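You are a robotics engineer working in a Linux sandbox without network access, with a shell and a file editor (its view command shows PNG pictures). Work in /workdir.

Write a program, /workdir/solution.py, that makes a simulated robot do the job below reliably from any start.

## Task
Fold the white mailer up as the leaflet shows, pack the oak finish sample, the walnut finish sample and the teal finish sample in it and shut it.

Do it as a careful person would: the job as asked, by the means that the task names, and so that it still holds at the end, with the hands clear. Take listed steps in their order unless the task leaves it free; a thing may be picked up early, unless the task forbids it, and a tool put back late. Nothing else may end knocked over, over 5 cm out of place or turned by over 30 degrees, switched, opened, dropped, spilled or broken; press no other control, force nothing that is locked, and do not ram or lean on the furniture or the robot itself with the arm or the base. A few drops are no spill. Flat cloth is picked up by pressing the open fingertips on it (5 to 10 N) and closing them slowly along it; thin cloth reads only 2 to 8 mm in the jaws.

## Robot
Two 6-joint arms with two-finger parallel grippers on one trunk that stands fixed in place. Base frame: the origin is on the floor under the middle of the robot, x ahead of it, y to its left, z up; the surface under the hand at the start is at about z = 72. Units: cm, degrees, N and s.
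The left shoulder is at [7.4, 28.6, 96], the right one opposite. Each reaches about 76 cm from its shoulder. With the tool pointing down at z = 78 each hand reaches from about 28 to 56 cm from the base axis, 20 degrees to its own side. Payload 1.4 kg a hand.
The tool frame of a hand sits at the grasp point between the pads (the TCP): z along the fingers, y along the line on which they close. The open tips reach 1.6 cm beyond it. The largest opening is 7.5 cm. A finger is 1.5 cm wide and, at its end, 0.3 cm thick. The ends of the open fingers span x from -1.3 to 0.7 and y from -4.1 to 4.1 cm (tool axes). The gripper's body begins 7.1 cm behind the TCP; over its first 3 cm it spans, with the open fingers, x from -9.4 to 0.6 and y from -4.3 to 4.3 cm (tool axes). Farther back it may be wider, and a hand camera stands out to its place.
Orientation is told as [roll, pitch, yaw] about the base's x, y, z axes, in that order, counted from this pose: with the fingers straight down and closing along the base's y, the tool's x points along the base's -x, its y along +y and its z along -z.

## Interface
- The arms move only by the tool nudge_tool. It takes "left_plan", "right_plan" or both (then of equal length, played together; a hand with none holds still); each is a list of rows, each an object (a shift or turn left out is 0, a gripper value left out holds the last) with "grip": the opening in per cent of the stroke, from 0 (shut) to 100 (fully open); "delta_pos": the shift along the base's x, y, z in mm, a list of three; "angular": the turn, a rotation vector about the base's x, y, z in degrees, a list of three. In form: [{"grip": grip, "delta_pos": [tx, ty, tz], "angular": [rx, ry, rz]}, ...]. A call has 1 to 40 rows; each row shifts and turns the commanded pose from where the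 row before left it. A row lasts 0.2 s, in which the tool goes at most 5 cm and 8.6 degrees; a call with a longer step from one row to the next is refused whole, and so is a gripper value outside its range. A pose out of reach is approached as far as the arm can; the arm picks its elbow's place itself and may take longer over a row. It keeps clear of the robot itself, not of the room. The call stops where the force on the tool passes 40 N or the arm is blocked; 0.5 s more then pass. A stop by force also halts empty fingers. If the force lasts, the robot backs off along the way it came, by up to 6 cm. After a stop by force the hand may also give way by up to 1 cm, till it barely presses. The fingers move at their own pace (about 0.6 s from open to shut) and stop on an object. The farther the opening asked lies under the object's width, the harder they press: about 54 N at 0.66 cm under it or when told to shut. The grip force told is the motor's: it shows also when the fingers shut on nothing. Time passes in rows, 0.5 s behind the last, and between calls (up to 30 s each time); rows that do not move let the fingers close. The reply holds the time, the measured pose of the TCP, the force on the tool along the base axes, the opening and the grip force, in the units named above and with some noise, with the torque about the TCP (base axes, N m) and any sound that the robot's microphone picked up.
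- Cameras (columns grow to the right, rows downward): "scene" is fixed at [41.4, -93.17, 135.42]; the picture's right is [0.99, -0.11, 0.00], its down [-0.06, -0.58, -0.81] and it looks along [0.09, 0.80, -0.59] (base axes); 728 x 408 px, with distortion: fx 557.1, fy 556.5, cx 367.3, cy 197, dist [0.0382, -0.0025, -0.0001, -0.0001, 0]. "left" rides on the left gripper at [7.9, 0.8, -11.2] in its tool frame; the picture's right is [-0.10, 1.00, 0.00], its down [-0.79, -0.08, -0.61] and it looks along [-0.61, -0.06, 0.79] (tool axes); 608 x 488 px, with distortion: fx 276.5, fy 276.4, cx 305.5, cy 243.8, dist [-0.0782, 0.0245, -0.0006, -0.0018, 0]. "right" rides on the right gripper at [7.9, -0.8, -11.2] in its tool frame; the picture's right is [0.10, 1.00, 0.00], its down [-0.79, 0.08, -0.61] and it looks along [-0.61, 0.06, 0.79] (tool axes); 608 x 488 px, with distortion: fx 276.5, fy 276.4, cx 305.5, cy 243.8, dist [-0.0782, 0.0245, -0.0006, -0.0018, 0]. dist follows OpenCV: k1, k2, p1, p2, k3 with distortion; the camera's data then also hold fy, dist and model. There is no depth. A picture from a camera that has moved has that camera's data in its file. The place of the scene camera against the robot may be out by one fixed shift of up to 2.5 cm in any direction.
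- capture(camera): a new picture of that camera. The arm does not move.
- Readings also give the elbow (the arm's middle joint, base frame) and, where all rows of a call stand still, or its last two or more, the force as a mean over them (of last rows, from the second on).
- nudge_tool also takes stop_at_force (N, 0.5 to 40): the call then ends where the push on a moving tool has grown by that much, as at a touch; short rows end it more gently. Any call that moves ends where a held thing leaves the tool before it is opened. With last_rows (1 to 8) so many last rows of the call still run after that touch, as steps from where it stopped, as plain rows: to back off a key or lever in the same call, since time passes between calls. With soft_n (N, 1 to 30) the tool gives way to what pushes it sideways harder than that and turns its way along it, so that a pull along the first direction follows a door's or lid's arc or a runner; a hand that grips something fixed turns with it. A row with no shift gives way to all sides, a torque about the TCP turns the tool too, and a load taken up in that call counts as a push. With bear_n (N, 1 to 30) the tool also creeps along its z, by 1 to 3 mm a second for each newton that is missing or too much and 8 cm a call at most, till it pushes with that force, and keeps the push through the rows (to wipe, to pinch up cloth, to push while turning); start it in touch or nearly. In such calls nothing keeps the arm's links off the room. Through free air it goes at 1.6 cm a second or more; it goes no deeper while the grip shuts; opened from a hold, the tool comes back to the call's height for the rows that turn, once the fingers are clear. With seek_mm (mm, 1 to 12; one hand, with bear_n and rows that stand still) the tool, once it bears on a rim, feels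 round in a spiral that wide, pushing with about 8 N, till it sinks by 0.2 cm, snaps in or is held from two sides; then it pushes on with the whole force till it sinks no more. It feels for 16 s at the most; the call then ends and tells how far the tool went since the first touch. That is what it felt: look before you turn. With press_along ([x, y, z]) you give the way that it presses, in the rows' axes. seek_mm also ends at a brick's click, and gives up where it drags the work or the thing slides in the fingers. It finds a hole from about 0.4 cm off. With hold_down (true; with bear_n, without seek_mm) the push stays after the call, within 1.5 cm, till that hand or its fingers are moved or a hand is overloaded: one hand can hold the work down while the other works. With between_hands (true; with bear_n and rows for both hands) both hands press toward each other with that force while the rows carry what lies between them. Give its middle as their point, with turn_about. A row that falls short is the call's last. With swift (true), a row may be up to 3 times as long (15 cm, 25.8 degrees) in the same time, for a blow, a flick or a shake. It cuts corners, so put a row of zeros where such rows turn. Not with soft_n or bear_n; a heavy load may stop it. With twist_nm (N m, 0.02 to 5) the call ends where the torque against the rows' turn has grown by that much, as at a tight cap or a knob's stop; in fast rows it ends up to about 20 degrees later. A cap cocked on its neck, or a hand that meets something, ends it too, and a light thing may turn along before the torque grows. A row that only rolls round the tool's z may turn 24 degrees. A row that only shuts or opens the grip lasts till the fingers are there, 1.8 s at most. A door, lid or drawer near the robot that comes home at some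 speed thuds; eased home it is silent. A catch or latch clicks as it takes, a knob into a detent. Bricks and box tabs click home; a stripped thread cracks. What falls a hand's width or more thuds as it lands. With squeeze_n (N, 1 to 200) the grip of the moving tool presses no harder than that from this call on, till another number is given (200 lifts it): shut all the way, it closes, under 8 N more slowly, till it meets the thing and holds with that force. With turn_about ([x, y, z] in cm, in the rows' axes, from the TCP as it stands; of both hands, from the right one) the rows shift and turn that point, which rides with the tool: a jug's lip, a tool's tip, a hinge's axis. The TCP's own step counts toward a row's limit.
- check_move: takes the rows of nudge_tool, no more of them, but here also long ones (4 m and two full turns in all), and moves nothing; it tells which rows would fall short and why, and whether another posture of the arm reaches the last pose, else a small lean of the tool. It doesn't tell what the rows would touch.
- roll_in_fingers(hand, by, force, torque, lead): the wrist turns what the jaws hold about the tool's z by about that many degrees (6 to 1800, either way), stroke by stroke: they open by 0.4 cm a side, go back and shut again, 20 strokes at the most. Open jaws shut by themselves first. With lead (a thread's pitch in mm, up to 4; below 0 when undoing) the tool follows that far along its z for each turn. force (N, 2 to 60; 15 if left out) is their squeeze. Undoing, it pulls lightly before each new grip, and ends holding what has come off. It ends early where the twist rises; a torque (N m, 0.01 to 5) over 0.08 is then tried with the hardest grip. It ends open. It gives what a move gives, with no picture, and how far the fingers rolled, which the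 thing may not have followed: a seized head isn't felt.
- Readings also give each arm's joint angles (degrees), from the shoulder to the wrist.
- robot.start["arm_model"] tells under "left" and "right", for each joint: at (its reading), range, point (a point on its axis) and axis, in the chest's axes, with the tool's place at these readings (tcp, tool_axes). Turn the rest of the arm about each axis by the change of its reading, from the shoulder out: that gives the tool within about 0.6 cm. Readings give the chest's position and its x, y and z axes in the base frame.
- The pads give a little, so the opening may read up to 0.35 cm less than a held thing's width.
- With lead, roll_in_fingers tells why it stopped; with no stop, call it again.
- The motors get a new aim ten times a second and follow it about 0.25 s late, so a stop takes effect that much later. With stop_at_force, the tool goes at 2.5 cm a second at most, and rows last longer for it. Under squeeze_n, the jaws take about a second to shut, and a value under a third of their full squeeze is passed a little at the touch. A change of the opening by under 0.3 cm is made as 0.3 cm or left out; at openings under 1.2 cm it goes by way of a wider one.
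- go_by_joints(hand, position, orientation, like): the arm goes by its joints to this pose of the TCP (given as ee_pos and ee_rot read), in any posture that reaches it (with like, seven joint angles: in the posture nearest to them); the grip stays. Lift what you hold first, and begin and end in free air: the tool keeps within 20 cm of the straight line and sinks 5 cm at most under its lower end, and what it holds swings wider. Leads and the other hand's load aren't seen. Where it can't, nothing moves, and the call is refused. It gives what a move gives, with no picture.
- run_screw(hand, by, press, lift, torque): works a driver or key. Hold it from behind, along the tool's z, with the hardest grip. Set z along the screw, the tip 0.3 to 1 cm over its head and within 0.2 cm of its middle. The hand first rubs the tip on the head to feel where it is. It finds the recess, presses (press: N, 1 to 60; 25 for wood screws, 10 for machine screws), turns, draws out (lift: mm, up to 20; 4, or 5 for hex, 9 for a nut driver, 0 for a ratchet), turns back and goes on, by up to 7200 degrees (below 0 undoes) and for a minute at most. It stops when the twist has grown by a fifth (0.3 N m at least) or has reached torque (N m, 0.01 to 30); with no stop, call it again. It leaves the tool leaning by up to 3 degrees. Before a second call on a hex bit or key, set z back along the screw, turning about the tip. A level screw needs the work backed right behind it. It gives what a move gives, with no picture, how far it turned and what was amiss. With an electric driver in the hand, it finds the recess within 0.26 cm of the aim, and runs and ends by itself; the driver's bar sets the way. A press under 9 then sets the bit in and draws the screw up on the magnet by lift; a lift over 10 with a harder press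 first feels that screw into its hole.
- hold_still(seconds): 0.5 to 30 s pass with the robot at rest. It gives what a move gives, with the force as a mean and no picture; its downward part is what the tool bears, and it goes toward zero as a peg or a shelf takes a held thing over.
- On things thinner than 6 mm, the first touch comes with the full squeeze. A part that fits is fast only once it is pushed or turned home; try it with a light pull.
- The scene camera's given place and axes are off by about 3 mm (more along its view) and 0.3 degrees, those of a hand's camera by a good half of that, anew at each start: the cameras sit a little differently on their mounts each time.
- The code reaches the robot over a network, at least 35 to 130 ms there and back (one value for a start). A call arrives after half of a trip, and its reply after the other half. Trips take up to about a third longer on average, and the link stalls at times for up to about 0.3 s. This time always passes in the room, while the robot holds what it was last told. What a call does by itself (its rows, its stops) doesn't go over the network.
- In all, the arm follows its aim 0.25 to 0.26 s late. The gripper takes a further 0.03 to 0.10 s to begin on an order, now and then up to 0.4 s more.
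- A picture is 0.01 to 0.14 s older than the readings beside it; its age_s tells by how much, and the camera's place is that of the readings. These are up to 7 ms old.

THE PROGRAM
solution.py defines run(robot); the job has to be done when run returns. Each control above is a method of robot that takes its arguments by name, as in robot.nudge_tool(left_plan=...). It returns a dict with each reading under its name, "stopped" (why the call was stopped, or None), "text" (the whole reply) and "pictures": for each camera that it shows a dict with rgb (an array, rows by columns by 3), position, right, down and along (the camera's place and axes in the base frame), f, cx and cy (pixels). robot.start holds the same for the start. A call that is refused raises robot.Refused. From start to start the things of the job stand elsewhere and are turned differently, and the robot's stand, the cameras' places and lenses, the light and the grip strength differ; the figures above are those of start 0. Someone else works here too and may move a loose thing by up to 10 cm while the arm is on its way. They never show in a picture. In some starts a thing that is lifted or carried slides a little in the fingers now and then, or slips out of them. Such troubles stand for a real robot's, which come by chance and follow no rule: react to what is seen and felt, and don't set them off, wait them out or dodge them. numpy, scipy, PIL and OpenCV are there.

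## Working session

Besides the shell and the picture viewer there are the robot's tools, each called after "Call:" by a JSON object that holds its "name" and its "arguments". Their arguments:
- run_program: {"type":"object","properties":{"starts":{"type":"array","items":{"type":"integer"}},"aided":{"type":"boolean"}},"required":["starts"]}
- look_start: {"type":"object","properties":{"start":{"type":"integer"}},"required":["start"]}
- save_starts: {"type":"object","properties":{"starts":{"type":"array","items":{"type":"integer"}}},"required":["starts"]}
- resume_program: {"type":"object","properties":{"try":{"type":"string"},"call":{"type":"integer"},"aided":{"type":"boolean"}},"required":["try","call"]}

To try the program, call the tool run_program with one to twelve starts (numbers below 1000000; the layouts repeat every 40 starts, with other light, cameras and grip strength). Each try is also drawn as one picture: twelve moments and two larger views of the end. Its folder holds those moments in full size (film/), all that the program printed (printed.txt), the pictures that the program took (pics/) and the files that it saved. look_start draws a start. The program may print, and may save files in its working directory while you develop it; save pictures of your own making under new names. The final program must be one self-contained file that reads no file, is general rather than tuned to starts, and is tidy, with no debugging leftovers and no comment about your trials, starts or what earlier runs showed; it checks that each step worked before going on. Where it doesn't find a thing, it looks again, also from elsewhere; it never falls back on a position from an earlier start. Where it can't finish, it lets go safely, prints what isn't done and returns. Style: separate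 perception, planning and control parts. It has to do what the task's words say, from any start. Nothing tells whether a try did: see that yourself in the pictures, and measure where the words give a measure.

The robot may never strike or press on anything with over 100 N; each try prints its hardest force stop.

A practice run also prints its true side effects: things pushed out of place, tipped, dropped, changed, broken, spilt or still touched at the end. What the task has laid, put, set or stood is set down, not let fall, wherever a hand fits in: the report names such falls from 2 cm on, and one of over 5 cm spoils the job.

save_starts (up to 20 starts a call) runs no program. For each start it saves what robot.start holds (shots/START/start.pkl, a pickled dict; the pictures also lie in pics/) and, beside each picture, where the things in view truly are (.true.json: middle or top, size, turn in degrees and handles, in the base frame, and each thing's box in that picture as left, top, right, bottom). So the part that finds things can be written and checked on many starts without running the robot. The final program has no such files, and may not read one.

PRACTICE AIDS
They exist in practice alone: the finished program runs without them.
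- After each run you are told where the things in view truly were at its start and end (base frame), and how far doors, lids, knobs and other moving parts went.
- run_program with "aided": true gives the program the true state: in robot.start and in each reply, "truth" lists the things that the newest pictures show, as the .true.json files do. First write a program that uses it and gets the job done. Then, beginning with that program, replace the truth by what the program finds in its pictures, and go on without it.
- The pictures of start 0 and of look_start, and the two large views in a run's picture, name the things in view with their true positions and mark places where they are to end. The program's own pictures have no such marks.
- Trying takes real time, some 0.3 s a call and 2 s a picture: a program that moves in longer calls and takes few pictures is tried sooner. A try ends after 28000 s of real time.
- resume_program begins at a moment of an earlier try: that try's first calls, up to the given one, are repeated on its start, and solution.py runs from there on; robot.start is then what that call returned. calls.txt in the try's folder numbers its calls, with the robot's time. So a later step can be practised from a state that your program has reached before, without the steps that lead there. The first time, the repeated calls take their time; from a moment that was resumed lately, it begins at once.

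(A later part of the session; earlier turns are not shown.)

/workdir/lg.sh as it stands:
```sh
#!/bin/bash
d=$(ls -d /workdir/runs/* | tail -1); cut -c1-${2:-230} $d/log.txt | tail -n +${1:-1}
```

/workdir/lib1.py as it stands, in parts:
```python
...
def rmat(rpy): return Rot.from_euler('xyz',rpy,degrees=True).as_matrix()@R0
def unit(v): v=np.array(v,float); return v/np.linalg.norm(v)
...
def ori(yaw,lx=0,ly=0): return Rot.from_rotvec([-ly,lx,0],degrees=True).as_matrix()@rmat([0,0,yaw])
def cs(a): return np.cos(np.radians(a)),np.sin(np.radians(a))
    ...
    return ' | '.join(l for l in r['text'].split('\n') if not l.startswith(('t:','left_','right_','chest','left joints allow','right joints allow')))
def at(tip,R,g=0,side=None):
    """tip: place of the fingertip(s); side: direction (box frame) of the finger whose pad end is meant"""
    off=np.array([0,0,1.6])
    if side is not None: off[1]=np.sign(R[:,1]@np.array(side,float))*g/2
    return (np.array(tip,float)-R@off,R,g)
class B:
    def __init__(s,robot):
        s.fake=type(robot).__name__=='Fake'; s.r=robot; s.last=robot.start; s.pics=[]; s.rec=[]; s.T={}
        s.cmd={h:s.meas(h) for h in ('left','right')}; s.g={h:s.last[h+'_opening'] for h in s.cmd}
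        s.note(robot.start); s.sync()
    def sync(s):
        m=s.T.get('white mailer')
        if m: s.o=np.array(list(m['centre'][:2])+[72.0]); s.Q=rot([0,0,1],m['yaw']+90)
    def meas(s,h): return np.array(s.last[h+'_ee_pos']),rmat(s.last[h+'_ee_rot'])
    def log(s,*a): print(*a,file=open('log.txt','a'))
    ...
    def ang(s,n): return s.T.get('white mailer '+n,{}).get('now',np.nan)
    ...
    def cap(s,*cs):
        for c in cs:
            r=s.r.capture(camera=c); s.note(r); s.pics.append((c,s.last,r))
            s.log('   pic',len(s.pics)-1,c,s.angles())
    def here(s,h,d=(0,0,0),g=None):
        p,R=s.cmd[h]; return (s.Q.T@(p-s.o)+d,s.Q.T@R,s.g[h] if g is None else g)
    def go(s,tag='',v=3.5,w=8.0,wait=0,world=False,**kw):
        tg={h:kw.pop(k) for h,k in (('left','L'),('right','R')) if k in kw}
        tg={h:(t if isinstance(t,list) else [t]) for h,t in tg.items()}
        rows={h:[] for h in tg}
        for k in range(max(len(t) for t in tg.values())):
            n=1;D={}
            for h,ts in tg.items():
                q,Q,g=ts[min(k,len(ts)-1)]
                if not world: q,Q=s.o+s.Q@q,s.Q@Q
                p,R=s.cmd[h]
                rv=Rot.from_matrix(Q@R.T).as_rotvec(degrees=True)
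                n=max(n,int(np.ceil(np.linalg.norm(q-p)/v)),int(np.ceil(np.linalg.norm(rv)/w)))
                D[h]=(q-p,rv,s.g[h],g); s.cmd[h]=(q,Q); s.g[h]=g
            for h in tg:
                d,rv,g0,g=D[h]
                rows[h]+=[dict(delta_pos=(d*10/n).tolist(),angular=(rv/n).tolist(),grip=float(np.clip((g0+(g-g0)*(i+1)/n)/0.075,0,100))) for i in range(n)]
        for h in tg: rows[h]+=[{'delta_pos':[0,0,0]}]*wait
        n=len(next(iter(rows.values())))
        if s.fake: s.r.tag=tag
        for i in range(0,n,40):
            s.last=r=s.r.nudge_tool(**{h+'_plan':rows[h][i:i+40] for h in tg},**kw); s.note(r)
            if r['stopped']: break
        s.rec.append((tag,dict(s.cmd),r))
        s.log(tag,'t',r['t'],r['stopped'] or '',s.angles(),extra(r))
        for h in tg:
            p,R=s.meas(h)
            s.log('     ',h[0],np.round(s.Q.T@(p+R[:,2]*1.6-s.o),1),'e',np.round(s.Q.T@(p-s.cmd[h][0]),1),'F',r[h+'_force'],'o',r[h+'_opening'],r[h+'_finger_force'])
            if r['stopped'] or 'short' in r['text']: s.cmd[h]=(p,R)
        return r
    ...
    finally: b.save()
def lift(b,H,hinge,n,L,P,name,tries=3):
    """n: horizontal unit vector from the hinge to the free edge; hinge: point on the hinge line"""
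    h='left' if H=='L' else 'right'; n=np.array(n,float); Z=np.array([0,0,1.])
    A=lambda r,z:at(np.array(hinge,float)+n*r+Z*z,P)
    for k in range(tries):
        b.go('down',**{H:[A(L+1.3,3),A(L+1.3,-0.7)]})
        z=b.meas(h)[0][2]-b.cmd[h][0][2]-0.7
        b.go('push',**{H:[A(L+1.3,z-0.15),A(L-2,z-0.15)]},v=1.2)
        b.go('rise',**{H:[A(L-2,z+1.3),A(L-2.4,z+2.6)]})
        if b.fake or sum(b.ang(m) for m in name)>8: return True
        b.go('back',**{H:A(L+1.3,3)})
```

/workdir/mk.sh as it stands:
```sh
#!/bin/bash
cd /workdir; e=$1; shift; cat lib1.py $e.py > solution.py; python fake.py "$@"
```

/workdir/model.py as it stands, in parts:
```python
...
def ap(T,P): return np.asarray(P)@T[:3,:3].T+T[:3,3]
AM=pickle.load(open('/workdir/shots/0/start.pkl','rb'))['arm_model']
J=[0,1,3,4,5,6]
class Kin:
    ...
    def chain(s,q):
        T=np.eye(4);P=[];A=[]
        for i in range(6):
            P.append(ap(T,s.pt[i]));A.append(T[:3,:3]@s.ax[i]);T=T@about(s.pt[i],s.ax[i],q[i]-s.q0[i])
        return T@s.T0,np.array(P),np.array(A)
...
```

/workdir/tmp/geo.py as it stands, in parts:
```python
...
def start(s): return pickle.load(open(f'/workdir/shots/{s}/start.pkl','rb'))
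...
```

```bash
cd /workdir; ./lg.sh | grep RES; ./lg.sh | sed -n 1,22p
cat > tmp/stiff.py <<'E'
import sys,glob,pickle,numpy as np
sys.path.insert(0,'/workdir');import model as M
X=[];Y=[]
for d in sys.argv[1:]:
  for tag,cmd,r in pickle.load(open(glob.glob(f'/workdir/runs/{int(d):03d}_*')[0]+'/rec.pkl','rb')):
    for h in M.KIN:
        K=M.KIN[h];q=np.delete(r[h+'_joint angles'],2)
        qm,_=K.ik(M.H(M.rmat(r[h+'_ee_rot']),r[h+'_ee_pos']),q);qc,e=K.ik(M.H(cmd[h][1],cmd[h][0]),q)
        F,P,A=K.chain(qm);tau=np.cross(A,F[:3,3]-P)@r[h+'_force']/100+A@r[h+'_ft_torque']
        X.append(np.radians(qm-qc));Y.append(tau)
X=np.array(X);Y=np.array(Y)
for j in range(6):
    k=X[:,j]@Y[:,j]/(X[:,j]@X[:,j]);print(j,'k %.1f'%k,'res %.3f'%np.std(Y[:,j]-k*X[:,j]),'max dq %.1f'%np.degrees(np.abs(X[:,j]).max()),'median %.2f'%np.degrees(np.median(np.abs(X[:,j]))))
E
python tmp/stiff.py 16
```

```text
RES p8 2.2 3 z0 0.17 y0 0.42 z1 -0.26 | y1 0.48 z2 -0.02 lift 0.14 rest 1.2 [40.7, 5.3, 72.1] -67.0
RES p8 2.2 0.3 z0 0.19 y0 0.47 z1 -0.25 | y1 0.48 z2 -0.02 lift 0.22 rest 1.2 [40.7, 5.3, 72.1] -67.0
RES p15 2.2 3 z0 0.33 y0 0.02 z1 -0.29 | y1 0.54 z2 -0.02 lift 0.18 rest 1.3 [40.7, 5.3, 72.1] -67.0
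RES p15 2.2 0.3 z0 0.39 y0 0.33 z1 -0.26 | y1 0.53 z2 -0.06 lift 0.22 rest 1.1 [40.7, 5.3, 72.1] -67.0
RES o0 2.2 3 z0 0.16 y0 0.17 z1 -0.01 | y1 0.42 z2 0.21 lift 0.20 rest 1.3 [40.7, 5.3, 72.1] -67.0
RES o0 2.2 0.3 z0 0.18 y0 0.39 z1 -0.02 | y1 0.45 z2 0.32 lift 0.29 rest 1.2 [40.7, 5.3, 72.1] -67.0
RES o7 2.2 3 z0 0.26 y0 -0.12 z1 -0.03 | y1 0.50 z2 0.20 lift 0.16 rest 1.3 [40.8, 5.3, 72.1] -67.0
RES o7 2.2 0.3 z0 0.28 y0 -0.04 z1 -0.04 | y1 0.39 z2 0.16 lift 0.23 rest 1.2 [40.8, 5.3, 72.1] -67.0
RES om7 2.2 3 z0 0.04 y0 0.23 z1 -0.01 | y1 0.30 z2 0.26 lift 0.23 rest 1.2 [40.8, 5.3, 72.1] -67.0
RES om7 2.2 0.3 z0 -0.70 y0 -0.18 z1 0.70 | y1 0.61 z2 0.84 lift 0.06 rest 0.5 [41.2, 5.5, 72.2] -66.0
RES p8y 2.2 3 z0 0.33 y0 0.57 z1 -0.21 | y1 1.19 z2 0.20 lift 0.06 rest 0.5 [42.0, 5.8, 72.2] -65.0
RES p8y 2.2 0.3 z0 0.37 y0 1.55 z1 -0.08 | y1 1.94 z2 0.62 lift 0.05 rest 0.4 [43.2, 6.3, 72.2] -64.0
park t 3.0  M[40.7, 5.3, 72.1],-67.0,t0  
      l [ 4.9  5.  12.1] e [-0.1  0.   0.1] F [-2.1, 0.9, 0.6] o 0.0 45.1
      r [-13.9 -16.1  12.2] e [ 0.1 -0.1  0.2] F [1.4, -0.3, 0.8] o 0.0 45.3
hold t 5.0  M[40.7, 5.3, 72.1],-67.0,t0  
      l [4.7 3.8 0.6] e [ 0.2 -0.2  0.6] F [2.2, 0.6, 3.7] o 0.0 45.4
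hold t 5.9  M[40.7, 5.3, 72.1],-67.0,t0  
      l [4.7 3.8 0.5] e [ 0.2 -0.2  2. ] F [-0.6, 1.0, 6.6] o 0.0 45.0
hold t 6.8  M[40.7, 5.3, 72.1],-67.0,t0  
      l [4.6 3.8 0.5] e [ 0.1 -0.2  3.5] F [0.4, 1.6, 13.1] o 0.0 44.3
hold t 7.6  M[40.7, 5.3, 72.1],-67.0,t0  
      l [4.7 3.8 0.4] e [ 0.2 -0.2  5.4] F [-3.1, 3.7, 21.9] o 0.0 44.8
   pic 0 scene M[40.7, 5.3, 72.1],-67.0,t0 
down t 9.6  M[40.7, 5.3, 72.1],-67.0,t0  
      r [-9.6 -3.2  0.7] e [-0.2 -0.2  0.9] F [-1.9, -2.6, 5.6] o 7.51 0.1
push t 11.0  M[40.7, 5.3, 72.1],-67.0,t0  
      r [-8.1 -3.2  0.4] e [-1.8 -0.2 -0. ] F [-3.3, -3.1, 2.5] o 7.51 0.0
rise t 11.9  M[40.7, 5.3, 72.2],-67.0,t0 fw=1 
      r [-8.  -3.2  0.7] e [-1.7 -0.2 -1. ] F [-1.4, 0.5, -1.0] o 7.51 0.1
back t 12.9  M[40.7, 5.3, 72.1],-67.0,t0 fw=1 
      r [-9.3 -3.   2.9] e [ 0.1 -0.  -0.1] F [0.2, 1.0, -0.9] o 7.51 0.0
RES p8 2.2 3 z0 0.17 y0 0.42 z1 -0.26 | y1 0.48 z2 -0.02 lift 0.14 rest 1.2 [40.7, 5.3, 72.1] -67.0
down t 13.9  M[40.7, 5.3, 72.1],-67.0,t0 fw=1 
0 k 45.6 res 0.364 max dq 1.1 median 0.41
1 k 60.0 res 2.307 max dq 5.7 median 1.71
2 k 50.9 res 0.948 max dq 2.6 median 1.05
3 k 9.3 res 0.633 max dq 9.8 median 4.23
4 k 9.8 res 0.159 max dq 1.9 median 0.98
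5 k 10.1 res 0.077 max dq 1.0 median 0.20
```

```bash
cd /workdir; ./lg.sh | grep -A2 -B3 -i "stop\|force" | head -12; cat >> tmp/stiff.py <<'E'
import matplotlib
E
python - <<'E'
import sys,glob,pickle,numpy as np
sys.path.insert(0,'/workdir');import model as M
np.set_printoptions(precision=2,suppress=True,linewidth=200)
for tag,cmd,r in pickle.load(open('/workdir/runs/016_start21/rec.pkl','rb'))[:14]:
    h='left' if tag=='hold' else 'right'
    K=M.KIN[h];q=np.delete(r[h+'_joint angles'],2)
    qm,_=K.ik(M.H(M.rmat(r[h+'_ee_rot']),r[h+'_ee_pos']),q);qc,e=K.ik(M.H(cmd[h][1],cmd[h][0]),q)
    F,P,A=K.chain(qm);tau=np.cross(A,F[:3,3]-P)@r[h+'_force']/100+A@r[h+'_ft_torque']
    print(tag,qm-q,qm-qc,tau,tau/np.radians(qm-qc))
E
```

```text
back t 51.3  M[40.8, 5.3, 72.1],-67.0,t0 fw=1 
      r [-13.8  -2.7   2.1] e [-0.4  0.3 -0.4] F [1.5, 2.0, -1.1] o 0.0 45.7
RES om7 2.2 3 z0 0.04 y0 0.23 z1 -0.01 | y1 0.30 z2 0.26 lift 0.23 rest 1.2 [40.8, 5.3, 72.1] -67.0
down t 52.6 stopped in row 2 (right hand): the force on the tool passed its limit at 40 N (the readings are from after the stop); the commanded pose is now the measured one M[40.8, 5.3, 72.1],-67.0,t0 fw=1 stops so far: 1, the har
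      r [-13.6  -2.8   0.2] e [-0.2  0.2  0.9] F [-1.4, 2.5, 3.9] o 0.0 1.5
push t 54.0  M[40.8, 5.3, 72.1],-67.0,t0 fw=1 stops so far: 1, the hardest at 40 N
      r [-12.7  -3.1   0. ] e [-2.4 -0.1  1. ] F [-5.7, -1.5, 4.3] o 0.0 0.0
rise t 55.6  M[41.2, 5.5, 72.2],-66.0,t0 fw=0 stops so far: 1, the hardest at 40 N
      r [-11.9  -3.    0.2] e [-1.6 -0.  -0.2] F [-0.5, 0.7, 1.0] o 0.0 0.0
back t 56.7  M[41.2, 5.5, 72.2],-66.0,t0 fw=0 stops so far: 1, the hardest at 40 N
      r [-13.5  -2.8   2.1] e [-0.1  0.2 -0.4] F [-0.3, -0.8, 0.0] o 0.0 0.1
RES om7 2.2 0.3 z0 -0.70 y0 -0.18 z1 0.70 | y1 0.61 z2 0.84 lift 0.06 rest 0.5 [41.2, 5.5, 72.2] -66.0
park [-0.03 -0.04 -0.03  0.06 -0.02  0.06] [-0.04 -0.31 -0.19  0.11  0.25  0.12] [-0.3  -0.32 -0.53 -0.23  0.21 -0.04] [ 439.96   59.58  163.17 -117.2    49.64  -20.25]
hold [ 0.03  0.02  0.05 -0.08 -0.06  0.01] [-0.08 -0.59 -0.29  0.37 -0.23 -0.01] [-0.63 -1.83 -1.18 -0.15  0.15 -0.05] [452.01 177.12 231.72 -22.91 -37.29 389.62]
hold [ 0.   -0.07  0.13 -0.08 -0.07  0.07] [-0.11 -2.43 -0.24  2.15 -0.24  0.06] [-0.27 -2.44 -0.78  0.63 -0.03  0.06] [137.89  57.45 182.37  16.81   6.28  58.97]
hold [ 0.    0.01  0.01 -0.05  0.   -0.02] [-0.01 -4.   -0.67  4.44 -0.17  0.06] [-0.58 -5.2  -2.09  0.88 -0.01 -0.03] [2456.69   74.35  178.38   11.35    5.03  -23.89]
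hold [ 0.07 -0.03  0.04 -0.03 -0.02  0.04] [-0.24 -5.72 -1.82  8.11 -0.49  0.02] [-0.68 -7.86 -2.17  2.43 -0.21  0.05] [161.03  78.78  68.27  17.14  25.03 123.49]
down [-0.02 -0.01  0.04 -0.11  0.03  0.05] [-0.17 -1.78  0.76  0.9  -0.19 -0.14] [-0.14 -1.2   0.43  0.9   0.13  0.07] [ 47.49  38.67  32.1   57.09 -38.79 -29.6 ]
push [ 0.   -0.02  0.04 -0.01  0.03 -0.01] [ 0.5  -0.58  0.87  3.05 -1.22  0.53] [ 0.14 -0.04  1.25  1.02  0.04  0.12] [16.6   3.79 82.21 19.26 -1.69 12.96]
rise [ 0.05  0.02 -0.05  0.03 -0.02  0.05] [ 0.44  0.94  0.76  1.73 -1.26  0.58] [ 0.52  0.45  0.33  0.06 -0.31  0.09] [67.28 27.23 25.32  2.14 13.87  8.41]
back [-0.03  0.06 -0.05  0.08 -0.06 -0.03] [-0.28  0.2  -0.05 -0.19 -0.48 -0.23] [ 0.22  0.17 -0.17 -0.2  -0.14 -0.03] [-45.3   49.2  176.5   58.47  17.34   7.  ]
down [ 0.05  0.03 -0.11  0.12  0.02  0.13] [-0.   -1.34 -0.19  1.23 -0.3  -0.07] [-0.03 -1.14 -0.03  0.51  0.06  0.01] [766.35  48.6    8.4   23.58 -11.53 -12.5 ]
push [ 0.02  0.05 -0.06  0.01  0.05 -0.02] [ 0.31 -0.48  0.77  3.33 -0.7   0.41] [ 0.34 -0.03  0.85  0.69 -0.1   0.13] [60.96  3.57 62.73 11.93  8.47 17.89]
rise [ 0.03 -0.14  0.13 -0.13  0.01 -0.02] [ 0.32  0.81  1.14  1.54 -0.74  0.42] [ 0.25  0.48  0.71  0.36 -0.14  0.09] [45.96 34.2  35.49 13.56 11.01 13.07]
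back [-0.03  0.06 -0.1   0.01 -0.07 -0.04] [ 0.02  0.41  0.1  -0.27 -0.38 -0.04] [-0.02  0.34 -0.03 -0.17 -0.   -0.02] [-65.91  47.56 -14.97  35.92   0.52  22.84]
down [ 0.02 -0.02 -0.08  0.09 -0.06  0.06] [ 0.18 -1.48 -0.48  2.25  0.27 -0.08] [ 0.2  -3.12 -0.85  0.57  0.18  0.04] [ 61.99 120.76 101.49  14.58  38.15 -30.55]
```

```bash
cd /workdir
python - <<'E'
s=open('lib1.py').read()
s=s.replace("def at(tip,R,g=0,side=None):","""def Hm(R=np.eye(3),p=(0,0,0)):
    T=np.eye(4);T[:3,:3]=R;T[:3,3]=p;return T
class Kin:
    K=np.array([80,80,80,12,10,10.])*100
    def __init__(s,m):
        J=[0,1,3,4,5,6];s.q0=np.array(m['at'])[J];s.lim=np.array(m['range'])[J]
        s.pt=np.array(m['point'])[J]+[0,0,96];s.ax=np.array([unit(m['axis'][j]) for j in J])
        s.T0=Hm(Rot.from_matrix(np.array(m['tool_axes']).T).as_matrix(),np.array(m['tcp'])+[0,0,96])
    def chain(s,q):
        T=np.eye(4);P=[];A=[];Rs=Rot.from_rotvec(s.ax*(q-s.q0)[:,None],degrees=True).as_matrix()
        for i in range(6):
            P.append(T[:3,:3]@s.pt[i]+T[:3,3]);A.append(T[:3,:3]@s.ax[i]);T=T@Hm(Rs[i],s.pt[i]-Rs[i]@s.pt[i])
        return T@s.T0,np.array(P),np.array(A)
    def ik(s,T,q):
        for k in range(30):
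            F,P,A=s.chain(q)
            e=np.r_[T[:3,3]-F[:3,3],20*Rot.from_matrix(T[:3,:3]@F[:3,:3].T).as_rotvec()]
            if np.linalg.norm(e)<0.01: break
            Jm=np.vstack([np.cross(A,F[:3,3]-P).T,20*A.T])
            d=np.degrees(np.linalg.solve(Jm.T@Jm+0.5*np.eye(6),Jm.T@e));d*=min(1,25/np.abs(d).max())
            q=np.clip(q+d,s.lim[:,0],s.lim[:,1])
        return q
    def shape(s,p,R,f,tip,q):
        q=s.ik(Hm(R,p),q);T,P,A=s.chain(q)
        D=s.chain(q+np.degrees(np.cross(A,tip-P)@f/s.K))[0]
        return p+D[:3,3]-T[:3,3],D[:3,:3]@T[:3,:3].T@R
def at(tip,R,g=0,side=None,f=None):""")
s=s.replace("return (np.array(tip,float)-R@off,R,g)","return (np.array(tip,float)-R@off,R,g,None if f is None else (np.array(f,float),np.array(tip,float)))")
s=s.replace("s.g[h] if g is None else g)","s.g[h] if g is None else g,None)")
s=s.replace("q,Q,g=ts[min(k,len(ts)-1)]","q,Q,g,f=ts[min(k,len(ts)-1)]")
s=s.replace("                p,R=s.cmd[h]\n","                s.want[h]=(q,Q)\n                if f is not None: q,Q=s.kin[h].shape(q,Q,s.Q@f[0],s.o+s.Q@f[1],np.delete(s.last[h+'_joint angles'],2))\n                p,R=s.cmd[h]\n")
s=s.replace("s.pics=[]; s.rec","s.want={}; s.kin={h:Kin(pickle.loads(AM)[h]) for h in ('left','right')}; s.pics=[]; s.rec")
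s=s.replace("np.round(s.Q.T@(p-s.cmd[h][0]),1)","np.round(s.Q.T@(p+1.6*R[:,2]-s.want[h][0]-1.6*s.want[h][1][:,2]),1)")
s=s[:s.index('def lift(')]
import pickle
am=pickle.load(open('shots/0/start.pkl','rb'))['arm_model']
am={h:{k:(v.tolist() if hasattr(v,'tolist') else v) for k,v in am[h].items()} for h in('left','right')}
s=s.replace("pickle.loads(AM)","AM")+"AM="+repr(am)+"\n"
s+='''
Z=np.array([0,0,1.])
HN=dict(L='left',R='right')
def dz(b,H):
    p,R=b.meas(HN[H]);q,Q=b.want[HN[H]];return p[2]+1.6*R[2,2]-q[2]-1.6*Q[2,2]
def hold(b,H,xy,P,N=20,g=0,z0=6):
    b.go('hold0',**{H:[at([*xy,z0],P,g),at([*xy,1.8],P,g)]})
    b.go('hold',**{H:[at([*xy,0.3],P,g),at([*xy,0.3],P,g,f=-N*Z)]},v=0.8)
def lift(b,H,hinge,n,L,P,name,g=0,F=4.5,up=1.0,top=28,tries=3,v=3.5):
    n=np.array(n,float);t=0.25 if g==0 else 0
    A=lambda r,z,f=None:at(np.array(hinge,float)+n*(r+t)+Z*z,P,g,n,f)
    for k in range(tries):
        b.go('over',**{H:[A(L+1,3.5),A(L+1,1.3)]})
        b.go('down',**{H:A(L+1,-0.5)},v=0.7)
        z=dz(b,H)-0.5
        b.go('push',**{H:[A(L+1,z-0.25),A(L,z-0.2,-F*n-1.0*Z)]},v=1.2)
        b.go('rise',**{H:[A(L*cs(a)[0],z+L*cs(a)[1],-F*n+up*Z) for a in(top/2,top)]},v=v)
        b.log('RES',k,name,[b.ang(m) for m in name])
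        if b.fake or sum(b.ang(m) for m in name)>8: return True
        b.go('back',**{H:A(L+1.3,3.5)})
'''
open('lib1.py','w').write(s)
E
cat > e4.py <<'E'
def main(b):
    b.go('park',R=at([-14,-16,12],ori(70,0,-15)),L=at([5,5,12],ori(-20,10,10)))
    hold(b,'L',(4,4),ori(-20,15,15),22)
    b.cap('scene');b.sync()
    for P,g,F in[(ori(90,0,0),0,4.5),(ori(90,-8,0),7.5,4.5),(ori(90,-8,0),0,4.5),(ori(90,-8,0),7.5,6.5)]:
        if lift(b,'R',[-5.65,-3,0],[-1,0,0],6.48,P,['front wall'],g,F,tries=1): break
    X=[-1,0,0]
    P=ori(90,-10,-25)
    b.go('f90',R=[at([-9,-3,4.5],ori(90,-8,-12),g,X),at([-7.5,-3,4.8],ori(90,-8,-15),g,X),at([-5.65,-3,4.5],P,g,X)],v=2)
    b.go('rel',R=[at([-10,-3,4],P,g,X),at([-10,-3,9],P,g,X),at([-11,-3,9],P),at([-11,-3,3],P)])
    P=ori(90,-20,-25)
    for a in (110,130,150,165,180):
        c,s=cs(a)
        b.go('f%d'%a,R=[at([-5.65,-4,4],P),at([-5.65-4.5*c,-4,0.4+4.5*s],P,f=[2*s,0,2*c])],v=1.5)
        b.cap('right')
        b.go('rel',R=[at([-5.65,-4,4],P),at([-9,-4,3],P)])
    b.cap('right','scene')
E
./mk.sh e4 21 | head -20
```

```text
Traceback (most recent call last):
  File "/workdir/fake.py", line 42, in <module>
    f=Fake(start(int(a[0])),T);g={};exec(open('/workdir/solution.py').read(),g);os.chdir('/tmp');g['run'](f);print('time',round(f.t))
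                                                                                                 ~~~~~~~~^^^
  File "<string>", line 99, in run
  File "<string>", line 124, in main
  File "<string>", line 109, in hold
  File "<string>", line 75, in go
KeyError: 'left_joint angles'
```

```bash
cd /workdir; sed -i 's/if f is not None: q,Q=s.kin/if f is not None and not s.fake: q,Q=s.kin/' lib1.py; ./mk.sh e4 21 | head -20; python - <<'E'
import pickle,numpy as np
g={};exec(open('/workdir/lib1.py').read(),g)
k=g['Kin'](g['AM']['left']);R=g['ori'](0,15,15);tip=np.array([43,10,72.3]);p=tip-1.6*R[:,2]
q,Q=k.shape(p,R,np.array([0,0,-22.]),tip,k.q0.copy());print(q+1.6*Q[:,2]-tip,g['Rot'].from_matrix(Q@R.T).as_rotvec(degrees=True))
E
```

```text
time 29
[-0.06531374  2.95430687 -6.95765088] [ 7.89681549 -3.16079784 -2.85220986]
```

Call:
{"name": "run_program", "arguments": {"starts": [21], "aided": true}}

```text
start 21: the program ran to its end; ended at 54 s after 43 calls; force stops 0; side effects: sample mailer is still touched; picture: runs/017_start21/film.png
truly, at the start (base frame, cm): white mailer middle [40.7, 5.3, 72.1], turned -67.0 degrees; oak finish sample middle [36.9, -24.5, 74.2], turned -94.0 degrees; white mailer inside top [41.0, 5.5, 72.3], turned -67.0 degrees; walnut finish sample middle [45.8, -25.0, 74.2], turned -94.0 degrees; teal finish sample middle [54.8, -25.6, 74.2], turned -94.0 degrees; white mailer front wall middle [32.5, 1.8, 72.1], turned to 0.0 degrees (shut 90.0, open 0.0); white mailer left front ear middle [27.9, 12.9, 72.1], turned to -0.0 degrees (shut 90.0, open 0.0); sample board middle [45.8, -25.0, 72.7], turned -94.0 degrees; white mailer right front ear middle [37.3, -9.2, 72.1], turned to -0.0 degrees (shut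 90.0, open 0.0); white mailer left outer wall middle [35.5, 17.3, 72.1], turned to -0.0 degrees (shut 90.0, open 0.0); white mailer right inner wall middle [48.6, -13.3, 72.1], turned to 0.0 degrees (shut 90.0, open 0.0); white mailer left wall top middle [34.1, 20.6, 72.1], turned to 0.0 degrees (shut 90.0, open 0.0); white mailer right wall top middle [47.2, -10.0, 72.1], turned to 0.0 degrees (shut 90.0, open 0.0); white mailer right outer wall middle [45.8, -6.7, 72.1], turned to -0.0 degrees (shut 90.0, open 0.0); white mailer left inner wall middle [32.7, 23.9, 72.1], turned to 0.0 degrees (shut 90.0, open 0.0); white mailer back wall middle [48.9, 8.8, 72.1], turned to -0.0 degrees (shut 90.0, open 0.0)
truly, at the end (base frame, cm): white mailer middle [40.9, 5.4, 72.1], turned -66.0 degrees; oak finish sample middle [36.9, -24.5, 74.2], turned -94.0 degrees; white mailer inside top [41.3, 5.5, 72.3], turned -66.0 degrees; walnut finish sample middle [45.8, -25.0, 74.2], turned -94.0 degrees; teal finish sample middle [54.8, -25.6, 74.2], turned -94.0 degrees; white mailer front wall middle [32.8, 1.8, 72.2], turned to 0.0 degrees (shut 90.0, open 0.0); white mailer back wall middle [49.1, 9.0, 72.2], turned to 0.0 degrees (shut 90.0, open 0.0); white mailer right front ear middle [37.8, -9.2, 72.2], turned to -0.0 degrees (shut 90.0, open 0.0); white mailer left back ear middle [44.0, 19.9, 72.2], turned to 0.0 degrees (shut 90.0, open 0.0); white mailer left outer wall middle [35.6, 17.3, 72.2], turned to 0.1 degrees (shut 90.0, open 0.0); white mailer right outer wall middle [46.2, -6.6, 72.2], turned to 0.2 degrees (shut 90.0, open 0.0); white mailer left wall top middle [34.1, 20.6, 72.2], turned to -0.0 degrees (shut 90.0, open 0.0); white mailer lid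 middle [57.0, 12.5, 72.2], turned to -0.0 degrees (shut 90.0, open 0.0); white mailer left front ear middle [28.0, 12.8, 72.2], turned to 0.0 degrees (shut 90.0, open 0.0); white mailer right wall top middle [47.7, -9.9, 72.2], turned to -0.0 degrees (shut 90.0, open 0.0); white mailer left lid wing middle [52.5, 22.7, 72.2], turned to 0.0 degrees (shut 90.0, open 0.0)
truly, parts that move: white mailer front wall turns from 90 (shut) to 0 (open) degrees: 0 at the start, 0 to 0.9 on the way, 0 at the end; white mailer left front ear turns from 90 (shut) to 0 (open) degrees: -0 at the start, -0 to -0 on the way, 0 at the end; white mailer right front ear turns from 90 (shut) to 0 (open) degrees: -0 at the start, -0 to -0 on the way, -0 at the end; white mailer left outer wall turns from 90 (shut) to 0 (open) degrees: -0 at the start, -0 to 0.1 on the way, 0.1 at the end; white mailer right inner wall turns from 90 (shut) to 0 (open) degrees: 0 at the start, 0 to 0 on the way, -0 at the end; white mailer left wall top turns from 90 (shut) to 0 (open) degrees: 0 at the start, 0 to 0 on the way, -0 at the end; white mailer right wall top turns from 90 (shut) to 0 (open) degrees: 0 at the start, 0 to 0 on the way, -0 at the end; white mailer right outer wall turns from 90 (shut) to 0 (open) degrees: -0 at the start, -0 to 0.2 on the way, 0.2 at the end
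```

```bash
cd /workdir; ./lg.sh | sed 's/M\[.*\],-/-/' | grep -v pic
```

```text
park t 3.0  -67.0,t0  
      l [ 4.9  5.  12.1] e [-0.1  0.   0.1] F [-2.1, 0.9, 0.6] o 0.0 45.1
      r [-13.9 -16.1  12.2] e [ 0.1 -0.1  0.2] F [1.4, -0.3, 0.8] o 0.0 45.3
hold0 t 4.4  -67.0,t0  
      l [3.9 3.9 2. ] e [-0.1 -0.1  0.2] F [0.0, 0.7, 0.4] o 0.0 45.4
hold t 7.5  -67.0,t0  
      l [4.  4.2 0.4] e [-0.   0.2  0.1] F [-2.3, -0.3, 24.0] o 0.0 44.9
over t 9.4  -67.0,t0  
      r [-13.3  -3.2   1.4] e [ 0.1 -0.2  0.1] F [-0.4, -0.6, 0.1] o 0.0 45.2
down t 10.8  -67.0,t0  
      r [-13.3  -3.    0.2] e [0.1 0.  0.7] F [-0.7, -1.0, 5.1] o 0.0 44.9
push t 12.4  -67.0,t0  
      r [-12.   -2.9   0.4] e [0.4 0.1 0.4] F [-5.4, -1.2, 2.3] o 0.0 44.5
rise t 13.4  -67.0,t0 fw=1 
      r [-8.7 -2.2  4.2] e [2.9 0.8 0.9] F [-0.1, -0.1, -1.1] o 0.0 45.5
RES 0 ['front wall'] [0.7]
back t 14.4  -67.0,t0 fw=1 
      r [-13.7  -3.    3.3] e [-0.1  0.  -0.2] F [1.7, 0.7, 0.3] o 0.0 44.6
over t 15.7  -67.0,t0 fw=1 
      r [-9.6 -2.9  2. ] e [-0.2  0.1  0.1] F [0.1, 0.9, 1.1] o 7.51 0.1
down t 16.9  -67.0,t0 fw=1 
      r [-9.5 -3.   0.7] e [-0.1  0.   0.7] F [-0.7, -0.9, 5.0] o 7.51 0.1
push t 18.5  -67.0,t0  
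      r [-8.  -2.8  1. ] e [0.4 0.2 0.4] F [-3.5, -0.4, 0.5] o 7.51 0.1
rise t 19.6  -67.0,t0  
      r [-4.6 -2.2  5.4] e [3.  0.8 1.6] F [-0.5, -1.0, 0.5] o 7.51 0.0
RES 0 ['front wall'] [0.4]
back t 20.6  -67.0,t0  
      r [-9.7 -3.2  3.9] e [ 0.  -0.2 -0.1] F [1.0, 1.0, -0.2] o 7.51 0.0
over t 21.9  -67.0,t0  
      r [-13.4  -3.    1.6] e [-0.   0.   0.3] F [0.5, -0.6, 1.3] o 0.0 44.9
down t 23.1  -67.0,t0  
      r [-13.5  -3.1   0.3] e [-0.2 -0.1  0.8] F [-0.9, -1.3, 5.8] o 0.0 45.5
push t 24.7  -67.0,t0  
      r [-11.9  -2.9   0.4] e [0.4 0.1 0.3] F [-3.5, -0.9, 1.3] o 0.0 45.5
rise t 25.8  -67.0,t0 fw=1 
      r [-8.4 -2.2  4.8] e [3.3 0.8 1.5] F [-1.0, -2.2, 0.4] o 0.0 45.4
RES 0 ['front wall'] [0.9]
back t 26.8  -67.0,t0 fw=1 
      r [-13.4  -3.1   3.2] e [ 0.3 -0.1 -0.3] F [0.8, 0.0, 0.0] o 0.0 45.3
over t 28.1  -67.0,t0 fw=1 
      r [-9.3 -2.9  2. ] e [0.1 0.1 0.2] F [-0.5, 0.2, 0.0] o 7.51 0.1
down t 29.3  -67.0,t0 fw=1 
      r [-9.3 -2.9  0.7] e [0.1 0.1 0.7] F [-0.1, 0.2, 5.4] o 7.51 0.0
push t 31.1  -66.0,t0  
      r [-7.7 -2.9  1. ] e [0.7 0.1 0.5] F [-2.7, -0.9, -0.1] o 7.51 0.1
rise t 32.2  -66.0,t0  
      r [-3.4 -1.8  6.1] e [4.3 1.2 2.4] F [0.6, 1.4, 0.1] o 7.51 0.0
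RES 0 ['front wall'] [0.0]
back t 33.3  -66.0,t0  
      r [-9.9 -3.1  3.9] e [-0.2 -0.1 -0.2] F [-0.3, -0.8, -0.5] o 7.51 0.0
f90 t 35.1  -66.0,t0  
      r [-1.8 -3.1  5.4] e [0.1 0.1 0.3] F [0.7, 1.7, 0.0] o 7.51 0.2
rel t 37.4  -66.0,t0  
      r [-10.8  -2.9   3.3] e [0.2 0.1 0.3] F [-0.1, -0.3, 1.1] o 0.0 44.3
f110 t 39.2  -66.0,t0  
      r [-2.8 -3.9  5.4] e [1.3 0.1 0.8] F [-0.7, 0.2, 1.2] o 0.0 43.9
rel t 40.4  -66.0,t0  
      r [-8.8 -3.8  2.9] e [ 0.2  0.2 -0.1] F [1.9, 0.4, -0.6] o 0.0 43.9
f130 t 42.2  -66.0,t0  
      r [-2.2 -4.1  4.2] e [ 0.6 -0.1  0.3] F [-0.7, -1.2, 0.2] o 0.0 44.5
rel t 43.4  -66.0,t0  
      r [-9.1 -3.9  2.9] e [-0.1  0.1 -0.1] F [1.3, 0.9, -0.7] o 0.0 44.2
f150 t 45.2  -66.0,t0  
      r [-1.7 -4.   2.4] e [ 0.  -0.  -0.3] F [-0.9, -1.1, 1.2] o 0.0 44.3
rel t 46.6  -66.0,t0  
      r [-9.1 -3.9  2.7] e [-0.1  0.1 -0.3] F [1.8, 0.9, -1.5] o 0.0 43.9
f165 t 48.6  -66.0,t0  
      r [-1.7 -4.1  1.3] e [-0.4 -0.1 -0.2] F [-1.9, -1.2, 1.8] o 0.0 44.2
rel t 50.0  -66.0,t0  
      r [-9.1 -4.   2.8] e [-0.1  0.  -0.2] F [-0.1, 0.6, -1.4] o 0.0 44.8
f180 t 52.0  -66.0,t0  
      r [-3.  -4.   1.1] e [-1.8  0.   0.7] F [-5.8, -5.3, 13.0] o 0.0 44.0
rel t 53.4  -66.0,t0  
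      r [-9.1 -3.9  2.6] e [-0.1  0.1 -0.4] F [1.0, 0.2, -1.2] o 0.0 43.8
```

```bash
cd /workdir; cat > e5.py <<'E'
def trial(b,name,hinge,n,L,P,g,F,dn,steps,v=3.5):
    n=np.array(n,float);t=0.25 if g==0 else 0
    A=lambda r,z,f=None:at(np.array(hinge,float)+n*(r+t)+Z*z,P,g,n,f)
    def st():
        p,R=b.meas('right');q,Q=b.want['right'];off=Q.T@(b.o+b.Q@tip-q);m=b.Q.T@(p+R@off-b.o)-hinge
        return '(r%.2f z%.2f h%.2f)'%(m@n-t-L,m[2],L*cs(b.ang(name))[1])
    b.go('over',R=[A(L+1,3.5),A(L+1,1.3)])
    b.go('down',R=A(L+1,-0.5),v=0.7);tip=np.array(hinge)+n*(L+1+t)-0.5*Z;o=[st()]
    b.go('push',R=A(L,0,-F*n-dn*Z),v=1.0);tip=np.array(hinge)+n*(L+t);o.append(st())
    for z in steps:
        r=np.sqrt(L*L-z*z);b.go('rise',R=A(r,z,-F*n),v=v);tip=np.array(hinge)+n*(r+t)+z*Z;o.append(st())
    ok=b.ang(name)>8
    b.go('back',R=A(L+2,z))
    b.log('RES',name,g,F,dn,*o,b.ang(name));return ok
def main(b):
    b.go('park',R=at([-14,-16,12],ori(70,0,-15)),L=at([5,5,12],ori(-20,10,10)))
    hold(b,'L',(4,4),ori(-20,15,15),24)
    b.cap('scene');b.sync()
    S=[0.0,0.5,1.0,1.6,2.4]
    for P,g,F,S_ in[(ori(90,0,0),0,4.5,S),(ori(90,-8,0),7.5,4.5,S),(ori(90,-8,0),0,4.5,S),(ori(90,-8,0),7.5,7,S),(ori(90,0,0),0,7,S),(ori(90,-8,0),7.5,6,[2.4])]:
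        trial(b,'front wall',np.array([-5.65,-3,0]),[-1,0,0],6.48,P,g,F,4,S_)
        if b.ang('front wall')>3: break
    b.go('up',R=[b.here('right',(0,0,5)),at([-8.3,-16,5],ori(0))])
    for P,g,F,S_ in[(ori(0,0,0),0,3,S),(ori(0,0,-8),7.5,3,S),(ori(0,0,0),0,3,[2.4])]:
        trial(b,'right front ear',np.array([-8.3,-9.49,0]),[0,-1,0],5.35,P,g,F,4,S_)
        if b.ang('right front ear')>3: break
E
./mk.sh e5 21 | head -20
```

```text
time 76
```

Call:
{"name": "run_program", "arguments": {"starts": [21], "aided": true}}

```text
start 21: the program ran to its end; ended at 89 s after 78 calls; force stops 0; side effects: sample mailer is still touched; picture: runs/018_start21/film.png
truly, at the start (base frame, cm): white mailer middle [40.7, 5.3, 72.1], turned -67.0 degrees; oak finish sample middle [36.9, -24.5, 74.2], turned -94.0 degrees; white mailer inside top [41.0, 5.5, 72.3], turned -67.0 degrees; walnut finish sample middle [45.8, -25.0, 74.2], turned -94.0 degrees; teal finish sample middle [54.8, -25.6, 74.2], turned -94.0 degrees; white mailer front wall middle [32.5, 1.8, 72.1], turned to 0.0 degrees (shut 90.0, open 0.0); white mailer left front ear middle [27.9, 12.9, 72.1], turned to -0.0 degrees (shut 90.0, open 0.0); sample board middle [45.8, -25.0, 72.7], turned -94.0 degrees; white mailer right front ear middle [37.3, -9.2, 72.1], turned to -0.0 degrees (shut 90.0, open 0.0); white mailer left outer wall middle [35.5, 17.3, 72.1], turned to -0.0 degrees (shut 90.0, open 0.0); white mailer right inner wall middle [48.6, -13.3, 72.1], turned to 0.0 degrees (shut 90.0, open 0.0); white mailer left wall top middle [34.1, 20.6, 72.1], turned to 0.0 degrees (shut 90.0, open 0.0); white mailer right wall top middle [47.2, -10.0, 72.1], turned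 to 0.0 degrees (shut 90.0, open 0.0); white mailer right outer wall middle [45.8, -6.7, 72.1], turned to -0.0 degrees (shut 90.0, open 0.0); white mailer left inner wall middle [32.7, 23.9, 72.1], turned to 0.0 degrees (shut 90.0, open 0.0); white mailer back wall middle [48.9, 8.8, 72.1], turned to -0.0 degrees (shut 90.0, open 0.0)
truly, at the end (base frame, cm): white mailer middle [41.1, 5.4, 72.1], turned -66.0 degrees; oak finish sample middle [36.9, -24.5, 74.2], turned -94.0 degrees; white mailer inside top [41.4, 5.6, 72.3], turned -66.0 degrees; walnut finish sample middle [45.8, -25.0, 74.2], turned -94.0 degrees; teal finish sample middle [54.8, -25.6, 74.2], turned -94.0 degrees; white mailer right front ear middle [38.0, -9.1, 72.2], turned to -0.0 degrees (shut 90.0, open 0.0); white mailer back wall middle [49.2, 9.1, 72.2], turned to 0.0 degrees (shut 90.0, open 0.0); white mailer left back ear middle [44.1, 20.0, 72.2], turned to 0.0 degrees (shut 90.0, open 0.0); white mailer right wall top middle [48.0, -9.8, 72.2], turned to -0.0 degrees (shut 90.0, open 0.0); white mailer left outer wall middle [35.7, 17.4, 72.2], turned to 0.1 degrees (shut 90.0, open 0.0); white mailer right inner wall middle [49.4, -13.0, 72.2], turned to -0.0 degrees (shut 90.0, open 0.0); white mailer right outer wall middle [46.5, -6.5, 72.2], turned to 0.1 degrees (shut 90.0, open 0.0); sample board middle [45.8, -25.0, 72.7], turned -94.0 degrees; white mailer left wall top middle [34.2, 20.6, 72.2], turned to -0.0 degrees (shut 90.0, open 0.0); white mailer front wall middle [33.0, 1.8, 72.2], turned to 0.0 degrees (shut 90.0, open 0.0); white mailer lid middle [57.2, 12.7, 72.2], turned to -0.0 degrees (shut 90.0, open 0.0)
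truly, parts that move: white mailer front wall turns from 90 (shut) to 0 (open) degrees: 0 at the start, 0 to 9.5 on the way, 0 at the end; white mailer left front ear turns from 90 (shut) to 0 (open) degrees: -0 at the start, -0 to 0.1 on the way, 0.1 at the end; white mailer right front ear turns from 90 (shut) to 0 (open) degrees: -0 at the start, -0 to 5.1 on the way, -0 at the end; white mailer left outer wall turns from 90 (shut) to 0 (open) degrees: -0 at the start, -0 to 0.1 on the way, 0.1 at the end; white mailer right inner wall turns from 90 (shut) to 0 (open) degrees: 0 at the start, 0 to 0 on the way, -0 at the end; white mailer left wall top turns from 90 (shut) to 0 (open) degrees: 0 at the start, 0 to 0 on the way, -0 at the end; white mailer right wall top turns from 90 (shut) to 0 (open) degrees: 0 at the start, 0 to 0 on the way, -0 at the end; white mailer right outer wall turns from 90 (shut) to 0 (open) degrees: -0 at the start, -0 to 0.1 on the way, 0.1 at the end
```

```bash
cd /workdir; ./lg.sh 1 400| grep RES; ./lg.sh | sed 's/M\[.*\],-/-/' | sed -n 9,26p
```

```text
RES front wall 0 4.5 4 (r0.94 z0.17 h-0.00) (r0.09 z0.19 h-0.00) (r-0.39 z0.28 h0.00) (r-0.40 z0.32 h0.01) (r-0.45 z0.76 h0.43) (r-0.49 z1.10 h0.77) (r-3.19 z2.74 h0.02) 0.2
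RES front wall 7.5 4.5 4 (r1.07 z0.22 h0.02) (r0.02 z0.27 h0.02) (r-0.47 z0.35 h0.02) (r-0.47 z0.44 h0.11) (r-0.51 z0.62 h0.29) (r-0.52 z1.08 h0.65) (r-3.45 z3.19 h0.07) 0.6
RES front wall 0 4.5 4 (r0.76 z0.34 h0.07) (r0.50 z0.35 h0.07) (r-0.58 z0.50 h0.00) (r-0.60 z0.58 h0.02) (r-0.61 z0.86 h0.31) (r-2.54 z2.44 h0.12) (r-3.29 z3.27 h0.12) 1.1
RES front wall 7.5 7 4 (r0.81 z0.20 h0.12) (r-0.69 z0.33 h0.11) (r-0.73 z0.37 h0.11) (r-0.71 z0.39 h0.12) (r-0.74 z0.56 h0.26) (r-0.82 z1.03 h0.70) (r-0.94 z1.67 h1.07) 0.0
RES front wall 0 7 4 (r0.98 z0.15 h0.00) (r-0.78 z0.25 h-0.00) (r-0.83 z0.34 h0.00) (r-0.82 z0.37 h0.01) (r-0.88 z0.69 h0.32) (r-3.67 z2.04 h0.05) (r-5.25 z3.59 h0.05) 0.4
RES front wall 7.5 6 4 (r0.92 z0.21 h0.05) (r-0.89 z0.29 h0.01) (r-3.24 z2.61 h0.01) 0.1
RES right front ear 0 3 4 (r0.88 z-0.02 h0.01) (r-0.61 z-0.03 h0.01) (r-0.73 z0.10 h-0.00) (r-0.71 z0.29 h0.22) (r-0.98 z0.68 h0.07) (r-1.63 z1.35 h0.07) (r-1.78 z2.26 h0.07) 0.7
RES right front ear 7.5 3 4 (r1.13 z-0.07 h0.07) (r0.30 z-0.02 h0.07) (r-0.77 z0.17 h0.07) (r-0.72 z0.20 h0.09) (r-0.76 z0.60 h0.48) (r-1.30 z1.22 h0.04) (r-1.85 z2.10 h0.04) 0.4
RES right front ear 0 3 4 (r0.90 z-0.02 h0.04) (r0.10 z-0.04 h0.04) (r-1.59 z2.46 h-0.00) -0.0
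over t 9.4  -67.0,t0  
      r [-13.2  -3.2   1.4] e [ 0.1 -0.2  0.1] F [-1.3, -0.5, 0.8] o 0.0 45.0
down t 10.8  -67.0,t0  
      r [-13.3  -2.9   0.2] e [0.1 0.1 0.7] F [-0.6, -0.4, 4.3] o 0.0 45.1
push t 12.2  -67.0,t0  
      r [-12.5  -3.2   0.2] e [-0.1 -0.2  0.2] F [-3.9, -2.5, 5.0] o 0.0 44.8
rise t 13.0  -67.0,t0  
      r [-12.   -3.1   0.3] e [ 0.4 -0.1  0.3] F [-2.5, -1.3, -0.1] o 0.0 45.2
rise t 13.8  -67.0,t0  
      r [-12.   -3.1   0.3] e [ 0.4 -0.1 -0.2] F [-2.7, -0.8, -1.2] o 0.0 46.0
rise t 14.7  -67.0,t0 fw=4 
      r [-11.9  -3.1   0.8] e [ 0.4 -0.1 -0.2] F [-3.4, -1.5, -1.8] o 0.0 45.3
rise t 15.5  -67.0,t0 fw=7 
      r [-11.9  -3.1   1.1] e [ 0.3 -0.1 -0.5] F [-3.7, -0.7, -2.5] o 0.0 44.7
rise t 16.4  -67.0,t0  
      r [-9.2 -2.4  2.7] e [2.7 0.6 0.3] F [0.3, 2.1, -0.5] o 0.0 45.1
back t 17.4  -67.0,t0  
      r [-14.6  -3.3   2.1] e [-0.2 -0.3 -0.3] F [-0.3, -1.8, -0.1] o 0.0 45.4
```

```bash
cd /workdir
python - <<'E'
s=open('lib1.py').read()
s=s[:s.index('def hold(')]+'''def hold(b,H,xy,P,N=20,g=0,z0=6):
    b.go('hold0',**{H:[at([*xy,z0],P,g),at([*xy,1.8],P,g)]})
    b.go('hold',**{H:[at([*xy,0.3],P,g),at([*xy,0.3],P,g,f=-N*Z)]},v=0.8)
    return lambda f=np.zeros(3):at([*xy,0.3],P,g,f=f-N*Z)
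def lift(b,H,hinge,n,L,P,name,hd,g=0,F=4.5,up=1.0,top=40,tries=1,v=1.5,cf=0.5):
    n=np.array(n,float);t=0.25 if g==0 else 0;O='R' if H=='L' else 'L'
    A=lambda r,z,f=None:at(np.array(hinge,float)+n*(r+t)+Z*z,P,g,n,f)
    def arc(a,F,up): c,s=cs(a);return A(L*c,L*s,-F*(n*c+Z*s)+up*(Z*c-n*s))
    for k in range(tries):
        b.go('over',**{H:[A(L+1,3.5),A(L+1,1.3)]})
        b.go('down',**{H:A(L+1,-0.5)},v=0.7)
        b.go('push',**{H:A(L,0,-F*n-4*Z),O:hd(cf*F*n)},v=1.0)
        for a in np.linspace(0,top,5)[1:]: b.go('rise',**{H:arc(a,F,up)},v=v)
        b.go('ease',**{H:arc(top,1,1),O:hd()})
        b.log('RES',k,name,[b.ang(m) for m in name])
        if b.fake or sum(b.ang(m) for m in name)>8: return True
        b.go('back',**{H:A(L+1.3,5)})
'''
open('lib1.py','w').write(s)
s=open('e4.py').read()
a=s.index("    hold(b");c=s.index("    X=[-1")
s=s[:a]+'''    hd=hold(b,'L',(4,3),ori(-20,25,15),26)
    b.cap('scene');b.sync()
    for P,g,F in[(ori(90,-7,0),3,10),(ori(90,-7,0),3,13),(ori(90,-10,0),0,13)]:
        if lift(b,'R',[-5.65,-2.5,0],[-1,0,0],6.48,P,['front wall'],hd,g,F,up=2): break
    b.go('out',R=[at([-14,-3,4],ori(90,-10,0),g,[-1,0,0]),at([-14,-3,4],ori(90,-30,0)),at([-13.5,-3,0.7],ori(90,-35,0))])
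    b.go('in',R=[at([-11.3,-3,0.7],ori(90,-35,0)),at([-10,-3,2.5],ori(90,-35,0))],v=1.5);g=0
'''+s[c:]
s=s.replace("at([-9,-3,4.5],ori(90,-8,-12),g,X),at([-7.5,-3,4.8],ori(90,-8,-15),g,X)","at([-8,-3,4.2],ori(90,-25,-15))").replace("R=[at([-10,-3,4],P,g,X),at([-10,-3,9],P,g,X),at([-11,-3,9],P),at([-11,-3,3],P)]","R=at([-11,-3,3],P)")
open('e4.py','w').write(s)
E
./mk.sh e4 21 | head -20
```

```text
!! out ik0.0 arms 6.6 cam m5 plat 1.9 motor low 5.4 rail r[ 66  35 137 -19 113 -53] lim38
time 34
```

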